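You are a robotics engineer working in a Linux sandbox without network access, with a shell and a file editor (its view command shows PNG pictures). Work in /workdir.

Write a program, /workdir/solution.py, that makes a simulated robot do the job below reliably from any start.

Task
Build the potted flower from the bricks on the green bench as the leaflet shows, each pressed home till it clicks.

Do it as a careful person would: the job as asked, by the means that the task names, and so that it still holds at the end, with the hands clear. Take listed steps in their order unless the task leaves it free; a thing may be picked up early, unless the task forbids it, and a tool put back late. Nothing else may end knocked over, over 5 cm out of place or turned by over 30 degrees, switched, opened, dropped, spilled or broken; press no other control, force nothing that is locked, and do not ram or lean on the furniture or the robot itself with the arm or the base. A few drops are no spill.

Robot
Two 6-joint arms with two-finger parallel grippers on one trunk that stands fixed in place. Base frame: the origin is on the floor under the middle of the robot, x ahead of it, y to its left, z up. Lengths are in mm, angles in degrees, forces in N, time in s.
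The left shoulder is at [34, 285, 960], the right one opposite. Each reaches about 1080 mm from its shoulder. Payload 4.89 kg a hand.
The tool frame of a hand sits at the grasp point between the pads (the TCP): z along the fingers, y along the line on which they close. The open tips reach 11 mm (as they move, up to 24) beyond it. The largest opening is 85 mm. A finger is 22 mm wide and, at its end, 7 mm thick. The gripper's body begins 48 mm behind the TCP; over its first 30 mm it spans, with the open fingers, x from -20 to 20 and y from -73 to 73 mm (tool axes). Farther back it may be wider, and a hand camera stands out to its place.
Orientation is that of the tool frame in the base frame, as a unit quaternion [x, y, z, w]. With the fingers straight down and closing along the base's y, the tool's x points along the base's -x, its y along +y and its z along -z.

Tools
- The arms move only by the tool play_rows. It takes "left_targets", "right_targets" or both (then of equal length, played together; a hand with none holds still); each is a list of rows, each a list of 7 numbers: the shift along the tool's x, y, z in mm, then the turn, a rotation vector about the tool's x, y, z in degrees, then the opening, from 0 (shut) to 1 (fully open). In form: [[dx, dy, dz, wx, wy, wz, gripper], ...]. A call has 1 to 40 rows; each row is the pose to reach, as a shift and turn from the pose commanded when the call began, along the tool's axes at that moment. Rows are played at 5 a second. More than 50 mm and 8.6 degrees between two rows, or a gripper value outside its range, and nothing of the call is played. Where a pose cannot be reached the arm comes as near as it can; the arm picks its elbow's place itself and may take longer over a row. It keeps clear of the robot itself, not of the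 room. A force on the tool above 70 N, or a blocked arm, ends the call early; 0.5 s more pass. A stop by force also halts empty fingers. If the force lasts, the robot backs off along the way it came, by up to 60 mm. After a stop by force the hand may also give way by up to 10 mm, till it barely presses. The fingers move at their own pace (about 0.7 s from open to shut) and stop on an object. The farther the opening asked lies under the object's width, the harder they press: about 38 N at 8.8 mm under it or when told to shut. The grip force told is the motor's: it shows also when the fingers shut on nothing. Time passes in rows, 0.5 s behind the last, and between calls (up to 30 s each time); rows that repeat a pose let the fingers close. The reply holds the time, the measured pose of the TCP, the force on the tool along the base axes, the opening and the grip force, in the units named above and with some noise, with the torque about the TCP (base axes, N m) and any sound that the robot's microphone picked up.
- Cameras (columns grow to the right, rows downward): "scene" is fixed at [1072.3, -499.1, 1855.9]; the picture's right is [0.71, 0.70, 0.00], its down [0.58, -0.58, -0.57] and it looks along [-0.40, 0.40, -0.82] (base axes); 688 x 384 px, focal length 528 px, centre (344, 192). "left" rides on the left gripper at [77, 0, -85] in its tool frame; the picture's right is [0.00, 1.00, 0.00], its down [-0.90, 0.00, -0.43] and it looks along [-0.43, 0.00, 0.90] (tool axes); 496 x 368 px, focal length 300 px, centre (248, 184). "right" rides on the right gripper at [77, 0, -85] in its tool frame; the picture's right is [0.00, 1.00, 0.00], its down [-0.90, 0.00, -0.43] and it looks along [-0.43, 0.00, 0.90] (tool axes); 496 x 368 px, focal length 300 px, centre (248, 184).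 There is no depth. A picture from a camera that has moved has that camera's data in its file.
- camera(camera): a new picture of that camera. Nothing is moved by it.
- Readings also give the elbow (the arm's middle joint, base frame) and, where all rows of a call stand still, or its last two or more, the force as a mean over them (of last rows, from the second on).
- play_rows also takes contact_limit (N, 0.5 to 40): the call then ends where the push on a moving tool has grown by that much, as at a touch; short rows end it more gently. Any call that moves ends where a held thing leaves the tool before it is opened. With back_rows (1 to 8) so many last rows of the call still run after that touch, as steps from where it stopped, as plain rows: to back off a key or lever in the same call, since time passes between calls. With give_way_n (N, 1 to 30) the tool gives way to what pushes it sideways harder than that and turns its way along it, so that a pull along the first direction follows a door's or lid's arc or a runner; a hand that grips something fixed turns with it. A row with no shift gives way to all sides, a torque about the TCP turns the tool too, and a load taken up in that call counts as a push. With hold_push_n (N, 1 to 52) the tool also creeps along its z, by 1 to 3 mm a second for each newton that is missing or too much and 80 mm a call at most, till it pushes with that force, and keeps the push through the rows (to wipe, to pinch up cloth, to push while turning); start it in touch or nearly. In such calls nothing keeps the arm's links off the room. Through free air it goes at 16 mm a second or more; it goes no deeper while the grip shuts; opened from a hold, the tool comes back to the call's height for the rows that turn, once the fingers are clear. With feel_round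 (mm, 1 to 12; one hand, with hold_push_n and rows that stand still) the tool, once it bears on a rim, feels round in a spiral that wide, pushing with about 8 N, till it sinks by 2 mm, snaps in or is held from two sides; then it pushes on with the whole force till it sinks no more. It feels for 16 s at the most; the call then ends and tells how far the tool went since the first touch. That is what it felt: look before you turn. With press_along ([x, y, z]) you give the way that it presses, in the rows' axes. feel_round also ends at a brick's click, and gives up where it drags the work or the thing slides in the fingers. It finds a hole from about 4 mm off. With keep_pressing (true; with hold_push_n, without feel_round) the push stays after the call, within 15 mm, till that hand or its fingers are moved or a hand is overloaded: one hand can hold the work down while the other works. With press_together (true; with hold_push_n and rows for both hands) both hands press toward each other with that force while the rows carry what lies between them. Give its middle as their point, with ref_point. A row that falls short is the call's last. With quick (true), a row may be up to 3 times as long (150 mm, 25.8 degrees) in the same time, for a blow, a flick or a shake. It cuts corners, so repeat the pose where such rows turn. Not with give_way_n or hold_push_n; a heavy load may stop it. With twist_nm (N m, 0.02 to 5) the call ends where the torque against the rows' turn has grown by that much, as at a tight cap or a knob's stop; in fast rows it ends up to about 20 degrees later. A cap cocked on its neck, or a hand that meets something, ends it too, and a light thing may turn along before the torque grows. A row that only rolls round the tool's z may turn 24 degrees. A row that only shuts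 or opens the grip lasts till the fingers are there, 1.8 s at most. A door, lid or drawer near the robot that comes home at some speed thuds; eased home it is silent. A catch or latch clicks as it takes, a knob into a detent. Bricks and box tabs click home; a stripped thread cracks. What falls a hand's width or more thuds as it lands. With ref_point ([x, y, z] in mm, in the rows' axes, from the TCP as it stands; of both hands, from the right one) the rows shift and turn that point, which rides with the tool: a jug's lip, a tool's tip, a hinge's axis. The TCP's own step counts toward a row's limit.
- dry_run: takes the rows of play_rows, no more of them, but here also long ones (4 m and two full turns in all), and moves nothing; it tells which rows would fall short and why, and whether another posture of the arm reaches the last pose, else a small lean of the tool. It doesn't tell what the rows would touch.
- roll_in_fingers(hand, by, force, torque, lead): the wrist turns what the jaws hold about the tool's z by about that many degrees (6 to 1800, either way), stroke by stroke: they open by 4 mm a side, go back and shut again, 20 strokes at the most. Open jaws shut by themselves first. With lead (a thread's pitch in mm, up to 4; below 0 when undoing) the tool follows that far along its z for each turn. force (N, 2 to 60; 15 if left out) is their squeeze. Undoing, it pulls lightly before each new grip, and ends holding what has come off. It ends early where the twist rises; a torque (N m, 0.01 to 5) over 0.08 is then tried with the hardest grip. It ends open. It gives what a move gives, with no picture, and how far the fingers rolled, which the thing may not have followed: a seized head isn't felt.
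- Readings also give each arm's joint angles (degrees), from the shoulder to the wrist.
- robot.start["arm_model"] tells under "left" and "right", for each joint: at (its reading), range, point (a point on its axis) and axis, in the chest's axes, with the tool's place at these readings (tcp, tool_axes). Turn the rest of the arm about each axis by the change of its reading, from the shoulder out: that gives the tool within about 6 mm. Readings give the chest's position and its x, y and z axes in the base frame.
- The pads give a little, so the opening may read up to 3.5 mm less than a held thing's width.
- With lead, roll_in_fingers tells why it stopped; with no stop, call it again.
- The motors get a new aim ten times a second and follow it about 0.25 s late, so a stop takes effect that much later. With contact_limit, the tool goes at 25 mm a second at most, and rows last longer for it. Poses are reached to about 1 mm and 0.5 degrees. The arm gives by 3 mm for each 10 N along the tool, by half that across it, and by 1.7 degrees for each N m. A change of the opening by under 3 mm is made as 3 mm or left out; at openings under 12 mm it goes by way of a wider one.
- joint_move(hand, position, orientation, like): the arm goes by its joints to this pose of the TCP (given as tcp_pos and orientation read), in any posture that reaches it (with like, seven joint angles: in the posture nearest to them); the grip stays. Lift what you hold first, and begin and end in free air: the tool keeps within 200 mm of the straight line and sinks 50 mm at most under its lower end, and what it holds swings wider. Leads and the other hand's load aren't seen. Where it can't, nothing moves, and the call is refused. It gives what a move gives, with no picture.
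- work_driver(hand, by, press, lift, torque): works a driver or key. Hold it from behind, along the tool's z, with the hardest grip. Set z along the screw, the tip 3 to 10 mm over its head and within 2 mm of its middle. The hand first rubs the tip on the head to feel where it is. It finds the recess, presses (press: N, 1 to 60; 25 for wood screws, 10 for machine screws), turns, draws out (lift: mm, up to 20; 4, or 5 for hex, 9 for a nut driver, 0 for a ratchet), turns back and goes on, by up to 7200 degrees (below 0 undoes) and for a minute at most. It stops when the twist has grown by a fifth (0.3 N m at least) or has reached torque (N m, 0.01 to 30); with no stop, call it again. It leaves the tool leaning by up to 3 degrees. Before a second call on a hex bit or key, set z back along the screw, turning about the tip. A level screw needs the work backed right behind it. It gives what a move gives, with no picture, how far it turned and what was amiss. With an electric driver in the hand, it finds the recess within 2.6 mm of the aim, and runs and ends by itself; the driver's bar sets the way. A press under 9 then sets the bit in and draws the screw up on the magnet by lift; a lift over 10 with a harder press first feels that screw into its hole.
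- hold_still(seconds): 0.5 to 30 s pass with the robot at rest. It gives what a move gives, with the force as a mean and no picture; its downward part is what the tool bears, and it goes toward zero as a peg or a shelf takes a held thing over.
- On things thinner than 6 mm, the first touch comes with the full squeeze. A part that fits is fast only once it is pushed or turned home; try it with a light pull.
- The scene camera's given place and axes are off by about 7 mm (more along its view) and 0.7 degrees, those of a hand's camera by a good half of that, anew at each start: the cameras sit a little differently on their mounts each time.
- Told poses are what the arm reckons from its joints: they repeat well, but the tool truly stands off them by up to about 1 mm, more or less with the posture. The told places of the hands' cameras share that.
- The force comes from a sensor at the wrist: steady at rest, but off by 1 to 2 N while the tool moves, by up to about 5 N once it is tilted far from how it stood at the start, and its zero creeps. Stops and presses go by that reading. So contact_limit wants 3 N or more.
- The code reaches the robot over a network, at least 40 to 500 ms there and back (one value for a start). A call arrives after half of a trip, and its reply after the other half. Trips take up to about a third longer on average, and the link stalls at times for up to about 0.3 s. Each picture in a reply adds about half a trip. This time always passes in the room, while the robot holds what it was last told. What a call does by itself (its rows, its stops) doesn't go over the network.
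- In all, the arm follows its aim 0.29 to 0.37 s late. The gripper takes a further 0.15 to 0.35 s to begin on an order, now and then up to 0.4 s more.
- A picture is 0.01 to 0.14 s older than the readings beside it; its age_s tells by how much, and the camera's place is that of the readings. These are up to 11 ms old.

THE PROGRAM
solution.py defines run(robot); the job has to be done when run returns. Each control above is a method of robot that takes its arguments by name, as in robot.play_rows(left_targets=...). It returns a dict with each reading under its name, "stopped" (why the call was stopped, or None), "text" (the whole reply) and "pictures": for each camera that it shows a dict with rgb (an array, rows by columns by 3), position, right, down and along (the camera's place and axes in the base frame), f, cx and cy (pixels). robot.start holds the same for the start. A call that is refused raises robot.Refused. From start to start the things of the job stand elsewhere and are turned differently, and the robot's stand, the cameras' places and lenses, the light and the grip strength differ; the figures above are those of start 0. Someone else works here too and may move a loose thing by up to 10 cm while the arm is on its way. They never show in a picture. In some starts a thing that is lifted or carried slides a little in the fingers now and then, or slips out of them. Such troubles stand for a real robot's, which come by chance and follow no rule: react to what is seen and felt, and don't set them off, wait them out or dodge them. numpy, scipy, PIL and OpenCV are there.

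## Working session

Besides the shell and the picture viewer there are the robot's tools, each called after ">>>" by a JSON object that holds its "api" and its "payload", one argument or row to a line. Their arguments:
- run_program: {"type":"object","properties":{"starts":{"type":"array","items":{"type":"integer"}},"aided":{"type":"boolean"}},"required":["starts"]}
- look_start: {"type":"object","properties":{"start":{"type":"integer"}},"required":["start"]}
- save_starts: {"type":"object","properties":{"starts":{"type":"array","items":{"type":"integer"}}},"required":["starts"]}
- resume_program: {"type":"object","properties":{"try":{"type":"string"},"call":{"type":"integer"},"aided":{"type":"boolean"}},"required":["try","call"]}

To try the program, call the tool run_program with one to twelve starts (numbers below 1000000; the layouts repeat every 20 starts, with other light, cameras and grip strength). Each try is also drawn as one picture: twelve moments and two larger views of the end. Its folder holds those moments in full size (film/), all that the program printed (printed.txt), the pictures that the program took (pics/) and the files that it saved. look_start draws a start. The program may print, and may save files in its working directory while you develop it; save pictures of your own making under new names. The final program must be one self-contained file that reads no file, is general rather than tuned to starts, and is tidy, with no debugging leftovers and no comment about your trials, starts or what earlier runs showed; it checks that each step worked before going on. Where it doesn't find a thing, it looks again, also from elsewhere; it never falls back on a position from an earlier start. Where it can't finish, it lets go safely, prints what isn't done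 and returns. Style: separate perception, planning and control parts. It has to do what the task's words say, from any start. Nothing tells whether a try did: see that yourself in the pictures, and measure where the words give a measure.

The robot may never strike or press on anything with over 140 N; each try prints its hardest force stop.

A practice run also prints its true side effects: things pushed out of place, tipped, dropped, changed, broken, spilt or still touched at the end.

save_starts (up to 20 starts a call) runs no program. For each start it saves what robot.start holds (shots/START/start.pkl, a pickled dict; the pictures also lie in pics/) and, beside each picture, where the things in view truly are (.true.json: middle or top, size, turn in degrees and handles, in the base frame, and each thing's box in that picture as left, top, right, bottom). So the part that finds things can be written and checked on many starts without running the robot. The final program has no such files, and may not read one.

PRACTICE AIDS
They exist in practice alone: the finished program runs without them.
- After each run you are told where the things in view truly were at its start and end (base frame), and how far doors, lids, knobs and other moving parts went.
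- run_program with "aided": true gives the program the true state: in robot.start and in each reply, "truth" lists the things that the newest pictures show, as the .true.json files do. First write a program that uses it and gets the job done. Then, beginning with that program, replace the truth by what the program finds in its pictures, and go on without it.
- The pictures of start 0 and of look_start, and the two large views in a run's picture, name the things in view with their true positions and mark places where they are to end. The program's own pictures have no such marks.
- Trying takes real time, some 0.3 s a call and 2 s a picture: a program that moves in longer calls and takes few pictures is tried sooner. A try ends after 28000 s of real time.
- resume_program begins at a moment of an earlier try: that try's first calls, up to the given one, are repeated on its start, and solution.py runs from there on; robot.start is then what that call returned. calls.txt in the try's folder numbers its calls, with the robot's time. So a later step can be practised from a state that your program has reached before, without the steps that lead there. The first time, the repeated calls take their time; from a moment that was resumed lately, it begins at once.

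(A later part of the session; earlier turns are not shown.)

```bash
cd /workdir; cat src/e_job.py
```

```text
# ======================================================================================================
# The job
# ======================================================================================================

HOVER, TEST_LIFT, MOST_PROUD = STUD_HEIGHT + 1.6, 7.0, 2.5
NUDGES = [(0, 0), (0, 0), (0.9, 0), (-0.9, 0), (0, 0.9), (0, -0.9)]
SHARP_ENOUGH = 1.4
MOST_LOOKS, MOST_TROUBLES, MOST_ROUNDS = 12, 14, 40
CLICKED, SLID, NEITHER = range(3)


class Job:
    def __init__(self, robot):
        self.robot = robot
        self.top = Worktop()
        self.hands = {side: Hand(robot, side) for side in ARM_FOOT}
        self.hand = self.hands[BUILDER]
        self.held, self.held_is_seen = None, False
        self.held_width, self.held_opening = 0.0, 0.0
        self.early_pictures = []
        self.failed_grasps = []
        self.search_is_due, self.may_press = False, False

    # Moving and looking

    @property
    def room(self):
        return Room(self.top, self.hand.side)

    def route(self, goal, opening=None):
        return self.room.route(self.hand.pose, goal, max(self.hand.opening, opening or 0), self.held)

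    def travel(self, goal, opening=None):
        way = self.route(goal, opening)
        if way is None:
            raise Trouble("there is no clear way to the next place")
        self.hand.follow(way, opening)

    def switch_to(self, side):
        if side != self.hand.side:
            self.travel(PARKING[self.hand.side])
            self.hand = self.hands[side]

    def look(self):
        view, in_hand = self.hand.view(), []
        if self.held:
            found = held_pose(view, self.held)
            self.held_is_seen = found is not None
            self.held = Part(self.held.kind, found) if self.held_is_seen else self.held
            in_hand = moved([self.held], view.tool)
        self.top.take_in(view, in_hand)
        if self.early_pictures is not None:
            self.early_pictures.append((view.picture, view.opening))
        return view

    def look_from(self, tools):
        """Looks from the first of these poses that the builder can go to with room to spare; None if there is none."""
        self.switch_to(BUILDER)
        opening = None if self.held else FULL_OPENING
        for tool in tools[self.room.gap(tools, FULL_OPENING, self.held) > 15][:15]:
            way = self.route(tool, opening)
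            if way:
                self.hand.follow(way, opening)
                return self.look()
        return None

    def overview(self):
        return View(self.robot.camera(camera="scene")["pictures"]["scene"])

    def examine(self, clue):
        """Looks closely, and from several sides if need be, at something that may be a missing part."""
        top, spot, eyes, outlines = self.top, clue.spot, [], []
        while len(eyes) < 4 and len(outlines) < 3:
            view = self.look_from(close_ups(spot, self.hand.pose, eyes))
            if view is None or clue.colour not in [kind.colour for kind in top.missing()]:
                return
            eyes.append(view.camera[:3, 3])
            outline = top.outline_near(view, clue.colour, spot)
            if outline:
                outlines.append(outline)
                spot = meeting_point(outlines, top.spot_behind(view, outline.middle))
            elif not outlines:
                return
        if len(outlines) > 1:
            top.add_stray(outlines, clue.colour, spot)

    def search(self, is_found, lowest=0.0, clues_after=MOST_LOOKS):
        """Looks from one place after another till the test holds; tells whether it came to hold."""
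        top, visited, examined = self.top, [], []
        for count in range(MOST_LOOKS):
            if is_found():
                return True
            wanted = [kind.colour for kind in top.missing()]
            clues = [clue for clue in top.clues if clue.colour in wanted and not any(
                clue.colour == old.colour and np.linalg.norm(clue.spot - old.spot) < 40 for old in examined)]
            if clues and count >= clues_after:
                examined.append(clues[-1])
                top.clues = [clue for clue in top.clues if clue is not clues[-1]]
                self.examine(clues[-1])
                continue
            if len(visited) in (4, 8) and not self.held:
                self.switch_to(BUILDER)
                if self.route(PARKING[BUILDER]):
                    self.travel(PARKING[BUILDER])
                top.take_overview(self.overview())
            view = self.look_from(vantages(top, self.hand.pose, visited, lowest))
            if view is None:
                break
            visited.append(view.tool)
        return is_found()

    # Getting ready

    def prepare(self):
        top = self.top
        for hand in self.hands.values():
            hand.rise(max(0.0, top.height + ABOVE_LEAFLET + 90 - hand.height))
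            hand.follow(glide(hand.side, hand.pose, PARKING[hand.side]), FULL_OPENING)
        overview = self.overview()
        top.note_bench(overview)
        if not self.search(lambda: self.place_leaflet(overview, 0.5 if len(self.early_pictures) < 4 else 0.25),
                           ABOVE_LEAFLET):
            print("The leaflet is nowhere in sight.")
        top.take_overview(overview)
        if not any(self.attempt(self.calibrate_camera) for _ in range(4)):
            raise Trouble("the base plate could not be seen well enough")
        top.loose, top.clues, top.looked[:] = [], [], 0
        for view in self.early_views():
            top.take_in(view)
        self.attempt(lambda: self.search(lambda: not top.missing(), clues_after=3))
        if self.place_leaflet(overview, 0.25):
            if max(leaflet_share(view, top.leaflet) for view in self.early_views()) > 0.15:
                top.leaflet_margin = np.array([20.0, 7.0, 10.0])
        self.early_pictures = None
        orient_base(top)

    def early_views(self):
        return (View(picture, self.hand.camera_fix, opening) for picture, opening in self.early_pictures)

    def place_leaflet(self, overview, least_share):
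        leaflet, share = find_leaflet([overview, *self.early_views()], self.top.height)
        if share > least_share:
            self.top.leaflet = leaflet
        return share > least_share

    def calibrate_camera(self):
        """Feels the bench's height, and learns from close views of the base plate how the camera sits."""
        top, hand, views = self.top, self.hand, []
        if self.search(lambda: top.base is not None):
            for tool in calibration_poses(top):
                if self.route(tool, FULL_OPENING):
                    self.travel(tool, FULL_OPENING)
                    views.append(self.look())
            self.feel_bench()
            hand.camera_fix = calibrate(views, top.base)
        if hand.camera_fix is None:
            top.base, top.looked[:] = None, 0
            raise Trouble("the base plate does not show clearly")

    def feel_bench(self):
        top, hand = self.top, self.hand
        for spot in free_spots(top, 50, top.base[:3, 3])[:200]:
            tool = tool_pose(spot + (0, 0, tip_reach(0)), facing_yaw(BUILDER, spot))
            above = shifted(tool, (0, 0, LOOK_HEIGHT))
            if self.room.gap_from_above([tool], 0)[0] > 15 and self.route(above):
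                self.travel(above, 0)
                if not hand.feel(shifted(tool, (0, 0, -LIFT))):
                    raise Trouble("the fingers did not meet the bench")
                top.set_height(hand.height - tip_reach(hand.opening))
                hand.rise(LOOK_HEIGHT)
                return
        raise Trouble("there is no bare spot to feel the bench on")

    # Taking parts and setting them down

    def pick(self, planned):
        """Takes a part, after a last look at it from close by."""
        self.switch_to(planned.side)
        top, hand, kind = self.top, self.hand, planned.part.kind
        self.failed_grasps.append(planned.tool)
        self.travel(shifted(planned.tool, (0, 0, LOOK_HEIGHT)), planned.opening)
        view = self.look()
        grasp = regrasp(top, planned)
        if grasp is None:
            top.doubt(planned.part)
            raise Trouble(f"the {kind} is not as it was")
        top.loose.remove(grasp.part)
        top.add_clue(kind.colour, grasp.part.middle)
        self.lower_fingers(grasp, hand.as_seen_in(view, grasp.tool))
        hand.set_fingers(0)
        if not grasp.width - 4 < hand.opening < grasp.breadth + 3:
            hand.set_fingers(grasp.opening)
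            raise Trouble(f"the fingers did not close on the {kind}")
        self.held, self.held_width, self.held_opening = as_held(grasp), max(grasp.width, hand.opening), hand.opening
        if is_on_plant(top, grasp.part) and self.sticks_to_plant():
            self.let_go()
            self.may_press = True
            raise Trouble(f"the {kind} sticks to the plant")
        self.failed_grasps.pop()
        top.clues.pop()
        hand.rise(LIFT)

    def lower_fingers(self, grasp, tool):
        """Brings the open fingers down beside a part; for a low grip they feel for the bench."""
        hand = self.hand
        hand.move(shifted(tool, (0, 0, 24)), within=0.8)
        if fingertip_height(grasp.tool, grasp.width) < self.top.height + 2:
            lengthening = (tip_reach(grasp.width) - tip_reach(hand.opening)) * -tool[2, 2]
            expected = tool[2, 3] - lengthening - (fingertip_height(grasp.tool, grasp.width) - self.top.height)
            if not hand.feel(shifted(tool, (0, 0, -7 - lengthening))) or abs(hand.height - expected) > 3.5:
                raise Trouble(f"the fingers did not reach the bench beside the {grasp.part.kind}")
            hand.move(shifted(tool, (0, 0, hand.height - expected)), within=0.4)
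        elif hand.feel(tool):
            raise Trouble(f"a finger met something on the way down to the {grasp.part.kind}")

    def check_hold(self):
        if self.hand.opening < self.held_opening - 2.5:
            raise Trouble(f"the fingers have lost their hold on the {self.held.kind}")

    def sticks_to_plant(self):
        """Raises the held part a little; if the plant comes along, sets both down again."""
        hand, start, before = self.hand, self.hand.pose, self.hand.view()
        hand.rise(TEST_LIFT)
        sticks = plant_came_along(before, hand.view(), self.top, self.held)
        if sticks:
            hand.feel(shifted(start, (0, 0, -2)))
        return sticks

    def let_go(self):
        self.hand.set_fingers(self.held_width + OPENING_SPARE)
        self.held = None

    def leave_part(self):
        """Lets go of the held part where it is, and looks how it has come to lie."""
        part = moved([self.held], self.hand.pose)[0]
        self.let_go()
        self.top.hint(part.middle, 80)
        self.top.add_clue(part.kind.colour, part.middle)
        self.search_is_due = True
        self.hand.rise(LOOK_HEIGHT)
        self.look()

    def find_landing(self):
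        """The nearest place to set the held part down, with its studs as near to upright as the arm allows."""
        hand, held = self.hand, self.held
        for tilt, _ in [*righting_tilts(held), (0, 0)]:
            for tool in islice(landings(self.top, hand.side, held, self.held_width, hand.pose, tilt), 30):
                if self.route(shifted(tool, (0, 0, LIFT))):
                    return tool
        raise Trouble(f"there is no place to put the {held.kind} down")

    def set_down(self, tool):
        """Sets the held part down on the bench with the tool about at this pose, or elsewhere if it is not free."""
        top, hand = self.top, self.hand
        for is_last in (False, False, True):
            spot = np.append(carry(tool, self.held.middle)[:2], top.height)
            self.travel(shifted(tool, (0, 0, LIFT)))
            self.look()
            tool = landing(self.held, self.held_width, spot, *yaw_and_tilt(tool))
            if is_last or self.room.gap_from_above([tool], self.held_width + OPENING_SPARE, self.held, 0)[0] > 1:
                hand.feel(shifted(tool, (0, 0, -8)))
                self.check_hold()
                if is_last or hand.height < tool[2, 3] + 4.5:
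                    break
                hand.rise(LIFT)
            top.cluttered |= cells_near(spot, 25)
            tool = self.find_landing()
        self.leave_part()

    # Setting parts in

    def aim(self):
        """Brings the held part over its slot and looks; gives the tool's pose with the part pressed home."""
        top, hand = self.top, self.hand
        for _ in range(5):
            options = seatings(top, top.built, self.held, self.held_width)
            if not options:
                raise Trouble(f"the {self.held.kind} cannot be set in as it is held")
            turn, tool, _ = min(options, key=lambda option: awkwardness(*option[1:])
                                + turn_between(hand.pose, option[1]) / 150)
            self.travel(shifted(tool, (0, 0, LIFT)))
            view = self.look()
            if not self.held_is_seen or not is_held_square(self.held):
                raise Trouble(f"the {self.held.kind} has slid in the fingers")
            if top.plant_is_fresh:
                seated = seat_pose(view, top, moved([self.held], view.tool)) @ turn @ inverse(self.held.pose)
                if distance(seated, tool) < 8 and turn_between(seated, tool) < 5:
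                    return hand.as_seen_in(view, seated)
            elif not self.search(lambda: top.plant_is_fresh):
                break
        raise Trouble("the plant cannot be made out")

    def lower_onto_studs(self, seated):
        """Comes down beside any neighbour, closes up to it, and feels for the studs."""
        hand, aside = self.hand, neighbour_clearance(self.top)
        hand.move(shifted(seated, aside + (0, 0, LIFT)))
        if hand.feel(shifted(seated, aside + (0, 0, HOVER))):
            raise Trouble(f"the {self.held.kind} met something above its slot")
        hand.move(shifted(seated, (0, 0, HOVER)), within=0.25)
        if not hand.feel(shifted(seated, (0, 0, -2)), 4):
            raise Trouble(f"the {self.held.kind} did not meet the studs")
        self.check_hold()

    def press_in(self, seated):
        """One try at pressing the held part home; tells whether it clicked, slid in the fingers, or did neither."""
        hand = self.hand
        hand.click_heights = []
        self.lower_onto_studs(seated)
        print(f"   first {hand.height - seated[2, 3]:.1f}")  # DEBUG
        for _ in range(2):
            if not hand.press_home(seated[2, 3], *push_range(self.top.built)):
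                print(f"   slid {hand.height - seated[2, 3]:.1f} {np.round(np.array(hand.click_heights) - seated[2, 3], 1)}")  # DEBUG
                return SLID
            print(f"   end {hand.height - seated[2, 3]:.1f} {np.round(np.array(hand.click_heights) - seated[2, 3], 1)}")  # DEBUG
            if hand.has_clicked_at(seated[2, 3]):
                return CLICKED
        return NEITHER

    def set_in(self):
        """Presses the held part home in the next slot; one that slides or sticks is left there for the fingertips."""
        self.may_press = True
        for nudge in NUDGES:
            seated = self.aim() @ pose((*nudge, 0))
            outcome = self.press_in(seated)
            if outcome == CLICKED:
                self.let_go()
                self.hand.move(shifted(seated, (0, 0, LOOK_HEIGHT)))
                return self.count_in(MOST_PROUD)
            if outcome == SLID or self.sticks_to_plant():
                return self.leave_part()
            self.hand.move(shifted(seated, (0, 0, LIFT)))
        raise Trouble(f"the {self.held.kind} does not find the studs")

    def press_with_fingertips(self, number):
        """Presses on top of a slot's part, and feels whether it has gone down all the way."""
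        self.switch_to(BUILDER)
        hand = self.hand
        hand.click_heights, tools = [], pressing_poses(self.top, number, hand.pose)
        self.travel(shifted(tools[0], (0, 0, LIFT)), 0)
        for tool in tools:
            hand.move(shifted(tool, (0, 0, hand.height - tool[2, 3])))
            if hand.feel(shifted(tool, (0, 0, -3))) and hand.height < tool[2, 3] + 2 * STUD_HEIGHT:
                hand.press_home(tool[2, 3], *push_range(number))
            is_down = abs(hand.height - tool[2, 3]) < HOME_WITHIN
            print(f"   fingertips {hand.height - tool[2, 3]:.1f} {np.round(np.array(hand.click_heights) - tool[2, 3], 1)}")  # DEBUG
            hand.rise(12)
            if is_down and hand.has_clicked_at(tool[2, 3]):
                break
        hand.move(shifted(tools[0], (0, 0, LOOK_HEIGHT)), FULL_OPENING)
        if not is_down:
            self.look()
            raise Trouble(f"the {SLOTS[number].kind} does not go home")

    def count_in(self, most_proud):
        """Counts the next slot as filled, unless views of the plant show it empty or its part standing too high."""
        top, number, slot, eyes, denials = self.top, self.top.built, SLOTS[self.top.built], [], 0
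        top.built += 1
        view = self.look()
        while view and denials < 2:
            part, match = part_in_slot(view, top.base, number)
            print("   confirm", top.plant_is_fresh, np.round(match, 2), (part.pose - top.plant[-1].pose)[2, 3].round(1))  # DEBUG
            if top.plant_is_fresh and is_borne_out(match):
                if part.pose[2, 3] < top.plant[-1].pose[2, 3] + most_proud:
                    break
                top.built -= 1
                top.loose.append(part)
                raise Trouble(f"the {slot.kind} stands too high")
            denials += top.plant_is_fresh and match.edges < 0.55
            eyes.append(view.camera[:3, 3])
            view = len(eyes) < 3 and self.look_from(close_ups(part.middle, self.hand.pose, eyes))
        if denials > 1:
            top.hint(top.base[:3, 3], 130)
            top.built -= 1
            raise Trouble(f"the {slot.kind} is not in its slot")
        print(f"Step {slot.step}: the {slot.kind} is pressed home.")

    # The order of work

    def transfer(self, parts):
        """Brings one of these parts, or one in their way, to where the builder can take it; False if it cannot."""
        plan = best_transfer(self.top, parts, {**PARKING, self.hand.side: self.hand.pose}, self.failed_grasps)
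        if plan:
            print(f"Moving the {plan.grasp.part.kind} to where it is easier to take.")
            print("  ", round(plan.cost, 1), plan.grasp.side, tuple(plan.grasp.style), plan.grasp.part.middle.round(), plan.grasp.part.pose[:3, 2].round(2), plan.landing[:3, 3].round(), np.round(yaw_and_tilt(plan.landing)))  # DEBUG
            self.pick(plan.grasp)
            self.set_down(plan.landing)
        return plan is not None

    def tidy(self):
        """Deals with a part that lies awkwardly, while the plant is not yet in the way; False if there is none."""
        awkward = [part for part in self.top.loose if not is_handy(self.top, part, part)]
        if self.transfer(awkward):
            return True
        for part in awkward:
            if part.blur > SHARP_ENOUGH:
                part.blur = SHARP_ENOUGH
                self.look_from(close_ups(part.middle, self.hand.pose, []))
                return True
        return False

    def fetch(self, candidates):
        """Sets one of these parts in the next slot or, if none can be taken for that, brings one to hand."""
        top = self.top
        options = [(cost + discredit(grasp, self.failed_grasps), grasp) for part in candidates
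                   for cost, grasp in direct_grasps(top, part, top.built, top.parts(part))]
        if options:
            self.pick(min(options, key=itemgetter(0))[1])
            self.set_in()
        elif not self.transfer(candidates):
            for part in candidates:
                top.doubt(part)
            top.looked *= 0.5
            top.caution *= 0.6
            raise Trouble(f"no {(candidates or [SLOTS[top.built]])[0].kind} can be taken")

    def advance(self, may_tidy):
        """Does the next useful thing; whatever lies loose on the plant comes first."""
        top, kind = self.top, SLOTS[self.top.built].kind
        if self.search_is_due or not any(part.kind == kind for part in top.loose):
            self.search(lambda: not top.missing(), clues_after=0)
            self.search_is_due = False
        strays = [part for part in top.loose if is_on_plant(top, part)]
        unpressed = [part for part in strays if self.may_press and lies_in_slot(top, part)]
        if unpressed:
            self.may_press = False
            self.press_with_fingertips(top.built)
            top.loose.remove(unpressed[0])
            self.count_in(np.inf)
        elif strays or not (may_tidy and self.tidy()):
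            self.fetch(strays or [part for part in top.loose if part.kind == kind])

    def recover(self):
        """Leaves the hand empty and in free air."""
        top, hand = self.top, self.hand
        hand.rest(1.0)
        if self.held and hand.opening < self.held_width - 9:
            print(f"The {self.held.kind} has slipped out of the fingers.")
            print("  ", hand.pose[:3, 3].round())  # DEBUG
            top.hint(hand.pose[:3, 3], 150)
            self.held = None
        if self.held:
            self.held_opening = hand.opening
            self.look()
            if is_on_plant(top, moved([self.held], hand.pose)[0]) and self.sticks_to_plant():
                self.leave_part()
        if self.room.gap([hand.pose], hand.opening, self.held, 0)[0] < 20 or hand.height < top.height + 120:
            hand.rise(LIFT)
        if self.held:
            self.set_down(self.find_landing())

    def attempt(self, step):
        """Runs a step and tells whether it went without trouble; after trouble it clears up as far as it can."""
        for is_first, action in ((True, step), (False, self.recover), (False, self.recover), (False, self.recover)):
            try:
                action()
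                return is_first
            except SETBACKS as trouble:
                print(f"Trouble: {trouble}.")
                if not isinstance(trouble, Trouble): print("CRASH", __import__("traceback").format_exc())  # DEBUG
                self.search_is_due = True
        if self.held:
            raise Trouble(f"the {self.held.kind} cannot be put down")
        return False

    def build(self):
        top = self.top
        self.prepare()
        while top.built < len(SLOTS):
            built, troubles, top.caution = top.built, 0, 1.0
            for count in range(MOST_ROUNDS):
                may_tidy = troubles < MOST_TROUBLES / 2 and count < MOST_ROUNDS / 2
                troubles += not self.attempt(lambda: self.advance(may_tidy))
                if top.built != built or troubles == MOST_TROUBLES:
                    break
            if top.built == built:
                raise Trouble(f"the {SLOTS[built].kind} of step {SLOTS[built].step} could not be set in")
        if self.hands[BUILDER].has_heard_pop:
            print("A joint may have sprung, so the flower gets a last press from the top.")
            self.press_with_fingertips(len(SLOTS) - 1)

    def withdraw(self):
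        """Lets go of anything still held, as low as it will go, and takes the arm out of the way."""
        hand = self.hand
        if self.held:
            hand.feel(shifted(hand.pose, (0, 0, max(-115.0, self.top.height - hand.height))))
            self.let_go()
            hand.rise(LOOK_HEIGHT)
        self.travel(PARKING[hand.side])


def run(robot):
    job = Job(robot)
    try:
        job.build()
        print("The potted flower is built.")
    except SETBACKS as trouble:
        if not isinstance(trouble, Trouble): print("CRASH", __import__("traceback").format_exc())  # DEBUG
        left = ", ".join(f"{slot.kind} (step {slot.step})" for slot in SLOTS[job.top.built:])
        print(f"Not finished: {trouble}. Still to be set in: {left}.")
    try:
        job.withdraw()
    except SETBACKS as trouble:
        print(f"The arm could not be parked: {trouble}.")
```

```bash
cd /workdir; cat src/a_model.py src/d_control.py
```

```text
"""Builds the potted flower of the brick leaflet.

The file has five parts: what is known beforehand (bricks, leaflet, robot), perception, planning,
control, and the job itself. Lengths are in mm, angles in degrees, forces in N; a pose is a 4 x 4 matrix.
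"""
from collections import namedtuple
from dataclasses import dataclass
from functools import cached_property, lru_cache
from itertools import islice, pairwise, product
from operator import itemgetter

import cv2
import numpy as np
from scipy.optimize import least_squares
from scipy.spatial.transform import Rotation

# ======================================================================================================
# What is known beforehand
# ======================================================================================================

PITCH, PLAY = 16.0, 0.2
BRICK, PLATE = 19.2, 6.4
STUD_HEIGHT, STUD_RADII, BEVEL = 4.2, (4.65, 2.85), 0.15
WALL, TUBE_RADII = 3.0, (6.6, 4.8)
USUAL_BENCH_HEIGHT = 740.0


def stud_grid(long, wide):
    return PITCH * np.array([(i - (long - 1) / 2, j - (wide - 1) / 2)
                             for i in range(long) for j in range(wide)]).reshape(-1, 2)


class Kind(namedtuple("Kind", "colour long wide height studded")):
    """A sort of part. Its frame sits in the middle of its underside, x along its length, z up."""

    @property
    def size(self):
        return np.array([self.long * PITCH - PLAY, self.wide * PITCH - PLAY, self.height])

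    @property
    def top(self):
        return self.height + STUD_HEIGHT * self.studded

    @property
    def studs(self):
        return stud_grid(self.long, self.wide * self.studded)

    @property
    def tubes(self):
        return stud_grid(self.long - 1, self.wide - 1)

    @property
    def symmetry(self):
        """The smallest turn about its upright that leaves it looking the same."""
        return 90 if self.long == self.wide else 180

    def __str__(self):
        sort = "brick" if self.height == BRICK else "plate" if self.studded else "tile"
        return f"{self.colour} {self.wide}x{self.long} {sort}"


BASE = Kind("blue", 6, 6, PLATE, True)
POT = Kind("orange", 4, 2, BRICK, True)
SOIL = Kind("black", 4, 2, PLATE, True)
STEM = Kind("green", 2, 2, BRICK, True)
LEAVES = Kind("green", 6, 2, PLATE, True)
LONG_PETAL = Kind("red", 4, 2, BRICK, True)
SHORT_PETAL = Kind("red", 2, 2, BRICK, True)
HEART = Kind("yellow", 2, 2, BRICK, True)
CAP = Kind("white", 2, 2, PLATE, False)

# The leaflet's steps 2 to 11, layer on layer over the base plate: (kind, x, y in studs, turn).
LAYERS = (
    ((POT, 0, -1, 0), (POT, 0, 1, 0)),
    ((POT, -1, 0, 90), (POT, 1, 0, 90)),
    ((SOIL, 0, -1, 0), (SOIL, 0, 1, 0)),
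    ((STEM, 0, 0, 0),),
    ((LEAVES, 0, 0, 0),),
    ((STEM, 0, 0, 0),),
    ((LONG_PETAL, 0, 0, 0),),
    ((HEART, 0, 0, 0), (SHORT_PETAL, -2, 0, 0), (SHORT_PETAL, 2, 0, 0)),
    ((LONG_PETAL, 0, 0, 0),),
    ((CAP, 0, 0, 0),),
)

LEAFLET_WIDTH, LEAFLET_HEIGHT, LEAFLET_DEPTH, LEAFLET_LEAN = 420.0, 297.0, 193.0, 27.0

ARM_FOOT = {"right": np.array([60.0, -420.0, 960.0]), "left": np.array([60.0, 420.0, 960.0])}
ARM_INWARD = {"right": 1.0, "left": -1.0}
UPPER_ARM, FOREARM, WRIST_ASIDE, WRIST_AHEAD, WRIST_TO_TCP = 425.0, 392.0, 136.0, 100.0, 242.0
FULL_OPENING, FINGER_WIDTH = 85.0, 22.0
CORNERS = np.array([(x, y, z) for x in (-1, 1) for y in (-1, 1) for z in (-1, 1)])
CAMERA_MOUNT = np.array([[0, -0.90251, -0.43067, 76.9], [1, 0, 0, 0], [0, -0.43067, 0.90251, -84.3], [0, 0, 0, 1]])


def tip_reach(opening):
    """How far the fingertips stand beyond the TCP: they swing on links as they close."""
    return np.sqrt(57.5 ** 2 - (opening / 2 - 5.5) ** 2) - 33.1


def pose(position=(0, 0, 0), turn=(0, 0, 0)):
    """A pose from a position and a rotation vector."""
    result = np.eye(4)
    result[:3, :3] = cv2.Rodrigues(np.radians(np.array(turn, float)))[0]
    result[:3, 3] = position
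    return result


def level_pose(x, y, z, yaw):
    return pose((x, y, z), (0, 0, yaw))


def shifted(start, shift):
    """The same pose, moved along the base axes."""
    return pose(shift) @ start


def inverse(frame):
    return np.linalg.inv(frame)


def carry(frame, points):
    return np.asarray(points) @ frame[:3, :3].T + frame[:3, 3]


def heading(vector):
    return np.degrees(np.arctan2(vector[..., 1], vector[..., 0]))


def wrap(angle, period=360.0):
    return (angle + period / 2) % period - period / 2


def distance(first, second):
    return np.linalg.norm(first[:3, 3] - second[:3, 3])


def turn_between(first, second):
    return np.degrees(np.arccos(np.clip((np.sum(first[:3, :3] * second[:3, :3]) - 1) / 2, -1, 1)))


def tool_pose(position, yaw, tilt=0.0):
    """Fingers down, turned by yaw, then tilted about their closing line; a positive tilt lifts the camera.

    Arrays of positions and angles give a stack of poses.
    """
    x, y, z, yaw, tilt = np.broadcast_arrays(*np.moveaxis(position, -1, 0), np.radians(yaw), np.radians(tilt))
    cos, sin, down, lean, zero = np.cos(yaw), np.sin(yaw), -np.cos(tilt), np.sin(tilt), np.zeros(x.shape)
    rows = np.array([[down * cos, -sin, -lean * cos, x], [down * sin, cos, -lean * sin, y],
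                     [lean, zero, down, z], [zero, zero, zero, zero + 1]])
    return np.moveaxis(rows, (0, 1), (-2, -1))


def yaw_and_tilt(tool):
    yaw = heading(tool[:3, 1]) - 90
    return yaw, np.degrees(np.arctan2(tool[2, 0], -tool[2, 2]))


@lru_cache(maxsize=None)
def hand_balls(opening):
    """Balls (x, y, z, radius in the tool frame) that cover the fingers, and those that cover the rest."""
    half, tip = opening / 2, tip_reach(opening)
    fingers = [(x, side * (half + radius), tip - back, radius) for side in (-1, 1)
               for back, radius in ((3.5, 3.5), (9, 4), (15, 5), (22, 6), (30, 7))
               for x in np.linspace(radius - 11, 11 - radius, 4)]
    joint, knuckle = np.array([half + 22, tip - 51]), np.array([59, -80])
    body = [(x, side * y, z, 10) for side in (-1, 1) for x in (-9, 9)
            for y, z in [(half + 11, tip - 40)] + [joint + (knuckle - joint) * t for t in (0, 0.33, 0.66, 1)]]
    body += [(0, y, -70, 22) for y in (-36, -12, 12, 36)] + [(0, 0, -100, 39), (50, 0, -105, 20)]
    body += [(84, y, -97, 27) for y in (-10, 10)]
    return np.array(fingers), np.array(body, float)


def leaflet_boxes(foot, margin):
    """The leaning board and the prop behind it; their frame is in the middle of the board's lower edge."""
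    board = foot @ pose(turn=(-LEAFLET_LEAN, 0, 0)) @ pose((0, 2, LEAFLET_HEIGHT / 2))
    prop = foot @ pose((0, LEAFLET_DEPTH - 55, 75))
    return [(board, np.array([LEAFLET_WIDTH / 2, 2, LEAFLET_HEIGHT / 2]) + margin),
            (prop, np.array([LEAFLET_WIDTH / 2, 55, 75]) + margin)]


def stand_boxes(side):
    """What a hand may meet of the robot itself: the beam, the post on it, and the other arm when it is parked."""
    return [(pose((0, 0, 905)), np.array([140, 560, 65])), (pose((0, 0, 1050)), np.array([70, 70, 450])),
            (pose((50, 440 * ARM_INWARD[side], 1200)), np.array([200, 170, 260]))]


def corners_of(box):
    frame, half = box
    return carry(frame, CORNERS * half)


def box_gaps(centres, radii, boxes, ample):
    """For each row of balls: the least gap between them and any of the boxes, but no more than `ample`."""
    gaps, radii = np.full(centres.shape[:2], ample), np.broadcast_to(radii, centres.shape[:2])
    low, high = (centres - radii[..., None] - ample), (centres + radii[..., None] + ample)
    least, most = low.min((0, 1), initial=np.inf), high.max((0, 1), initial=-np.inf)
    for frame, half in boxes:
        middle, extent = frame[:3, 3], np.abs(frame[:3, :3]) @ half
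        if (least < middle + extent).all() and (most > middle - extent).all():
            near = (low[..., 2] < middle[2] + extent[2]) & (low[..., 0] < middle[0] + extent[0])
            outside = np.abs((centres[near] - middle) @ frame[:3, :3]) - half
            apart = np.linalg.norm(np.maximum(outside, 0), axis=1) + np.minimum(outside.max(1), 0)
            gaps[near] = np.minimum(gaps[near], apart - radii[near])
    return gaps.min(1)


Slot = namedtuple("Slot", "step kind place")


def leaflet_slots():
    """Where each part belongs in the base plate's frame, in building order."""
    slots, floor = [], BASE.height
    for step, layer in enumerate(LAYERS, start=2):
        slots += [Slot(step, kind, level_pose(x * PITCH, y * PITCH, floor, turn)) for kind, x, y, turn in layer]
        floor += layer[0][0].height
    return slots


def studs_under(number):
    """The studs that a slot's part goes onto, in the slot's frame."""
    slot = SLOTS[number]
    below = [part for part in assembly(inverse(slot.place), number) if abs(part.pose[2, 3] + part.kind.height) < 1]
    studs = np.vstack([carry(part.pose, np.pad(part.kind.studs, ((0, 0), (0, 1)))) for part in below])
    return studs[(np.abs(studs[:, :2]) < slot.kind.size[:2] / 2).all(1), :2]


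SLOTS = leaflet_slots()
KINDS = tuple(dict.fromkeys(slot.kind for slot in SLOTS))


@dataclass(eq=False)
class Part:
    """`blur` tells how coarse the picture was in which it was found, in mm for each pixel."""

    kind: Kind
    pose: np.ndarray
    blur: float = 1.0

    @property
    def middle(self):
        return carry(self.pose, (0, 0, self.kind.height / 2))

    @property
    def upright(self):
        return self.pose[2, 2] > 0.99

    @cached_property
    def box(self):
        """Its bounds with the studs, as (pose of the middle, half sizes)."""
        half = np.append(self.kind.size[:2], self.kind.top) / 2
        return self.pose @ pose((0, 0, half[2])), half

    @property
    def lowest(self):
        return corners_of(self.box)[:, 2].min()

    def stands_on(self, height):
        return self.upright and abs(self.pose[2, 3] - height) < 2.5


def put_down(part, height):
    """The part raised or lowered till it lies on a level top."""
    return Part(part.kind, shifted(part.pose, (0, 0, height - part.lowest)))


def moved(parts, frame):
    return [Part(part.kind, frame @ part.pose) for part in parts]


def assembly(base_pose, count):
    """The base plate with the first so many parts on it."""
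    return [Part(BASE, base_pose)] + [Part(slot.kind, base_pose @ slot.place) for slot in SLOTS[:count]]


class Trouble(Exception):
    """A step that did not work out; the job decides what to try next."""


# A picture that makes no sense may also upset the sums; that is dealt with like any other trouble.
SETBACKS = (Trouble, ValueError, IndexError, cv2.error)



# ======================================================================================================
# Control
# ======================================================================================================

TOUCH = 5.0
PUSHES, SPLAY = (8, 14, 21, 30), 0.04
HOME_WITHIN, MOST_SLIDE = 1.8, 5.0


class Hand:
    """One arm. Every move is reckoned from the measured pose, so errors do not add up."""

    def __init__(self, robot, side):
        self.robot, self.side = robot, side
        self.reading = robot.start
        self.asked_opening = FULL_OPENING
        self.camera_fix = None
        self.click_heights, self.has_heard_pop = [], False

    @property
    def pose(self):
        tool = pose(self.reading[f"{self.side}_tcp_pos"])
        tool[:3, :3] = Rotation.from_quat(self.reading[f"{self.side}_orientation"]).as_matrix()
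        return tool

    @property
    def height(self):
        return self.pose[2, 3]

    @property
    def opening(self):
        return self.reading[f"{self.side}_width"]

    def note(self, reply):
        self.reading, heard = reply, str(reply.get("heard", ""))
        self.has_heard_pop |= "pop" in heard
        if "click" in heard:
            self.click_heights.append(self.height)
        return reply

    def view(self):
        return View(self.robot.camera(camera=self.side)["pictures"][self.side], self.camera_fix, self.opening)

    def as_seen_in(self, view, tool):
        """The pose to ask for so that the tool stands as planned against the things in a view just taken."""
        return self.pose @ inverse(view.tool) @ tool

    def play(self, tools, opening=None, **options):
        """Plays one row for each pose; tells why the call was stopped, or None."""
        if opening is not None:
            self.asked_opening = float(np.clip(opening, 0, FULL_OPENING))
        steps = inverse(self.pose) @ np.array(tools)
        turns = Rotation.from_matrix(steps[:, :3, :3]).as_rotvec(degrees=True)
        rows = np.c_[steps[:, :3, 3], turns, np.full(len(steps), self.asked_opening / FULL_OPENING)].round(4)
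        try:
            return self.note(self.robot.play_rows(**{f"{self.side}_targets": rows.tolist()}, **options))["stopped"]
        except self.robot.Refused as refusal:
            raise Trouble(f"a move was refused ({refusal})") from refusal

    def follow(self, tools, opening=None, within=3.0):
        """Goes through free air and comes to rest at the last pose."""
        goal, tools = tools[-1], list(tools)
        for _ in range(2):
            while tools:
                start = self.pose
                count = next((i for i, tool in enumerate(tools) if i == 38 or turn_between(start, tool) > 160),
                             len(tools))
                leg, tools = tools[:count], tools[count:]
                stopped = self.play(leg + [leg[-1]] * 2, opening)
                if stopped:
                    raise Trouble(f"the {self.side} arm was {stopped.split(';')[0]}")
                if distance(self.pose, leg[-1]) > 8 or turn_between(self.pose, leg[-1]) > 4:
                    raise Trouble(f"the {self.side} arm fell short of its goal")
            if distance(self.pose, goal) <= within and turn_between(self.pose, goal) < 1:
                return
            tools = glide(self.side, self.pose, goal)

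    def move(self, goal, opening=None, within=3.0):
        self.follow(glide(self.side, self.pose, goal, 25.0), opening, within)

    def rise(self, height):
        self.move(shifted(self.pose, (0, 0, height)))

    def feel(self, goal, limit=TOUCH):
        """Goes slowly toward the goal; tells whether a touch ended the move."""
        return bool(self.play(glide(self.side, self.pose, goal, 3.0), contact_limit=limit))

    def set_fingers(self, opening):
        self.play([self.pose] * 3, opening)

    def push(self, force, before):
        """Changes the push. The arm splays outward under it, so the aim is drawn in by as much."""
        inward = -SPLAY * (force - before) * outward_at(self.side, self.pose)
        self.play([shifted(self.pose, inward)] * 6, hold_push_n=force)

    def has_clicked_at(self, height):
        """Other things in the room click too, so only a click at the depth of the seat counts."""
        return any(heard_at < height + HOME_WITHIN for heard_at in self.click_heights)

    def press_home(self, seat_height, least, most):
        """Pushes harder step by step till it has clicked, and eases off; False if the part slid in the fingers."""
        for before, force in pairwise((0, *PUSHES)):
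            self.push(force, before)
            has_slid = self.height < seat_height - MOST_SLIDE
            if has_slid or force >= most or force >= least and self.has_clicked_at(seat_height):
                break
        self.push(1, force)
        return not has_slid

    def rest(self, seconds):
        self.note(self.robot.hold_still(seconds=seconds))
```

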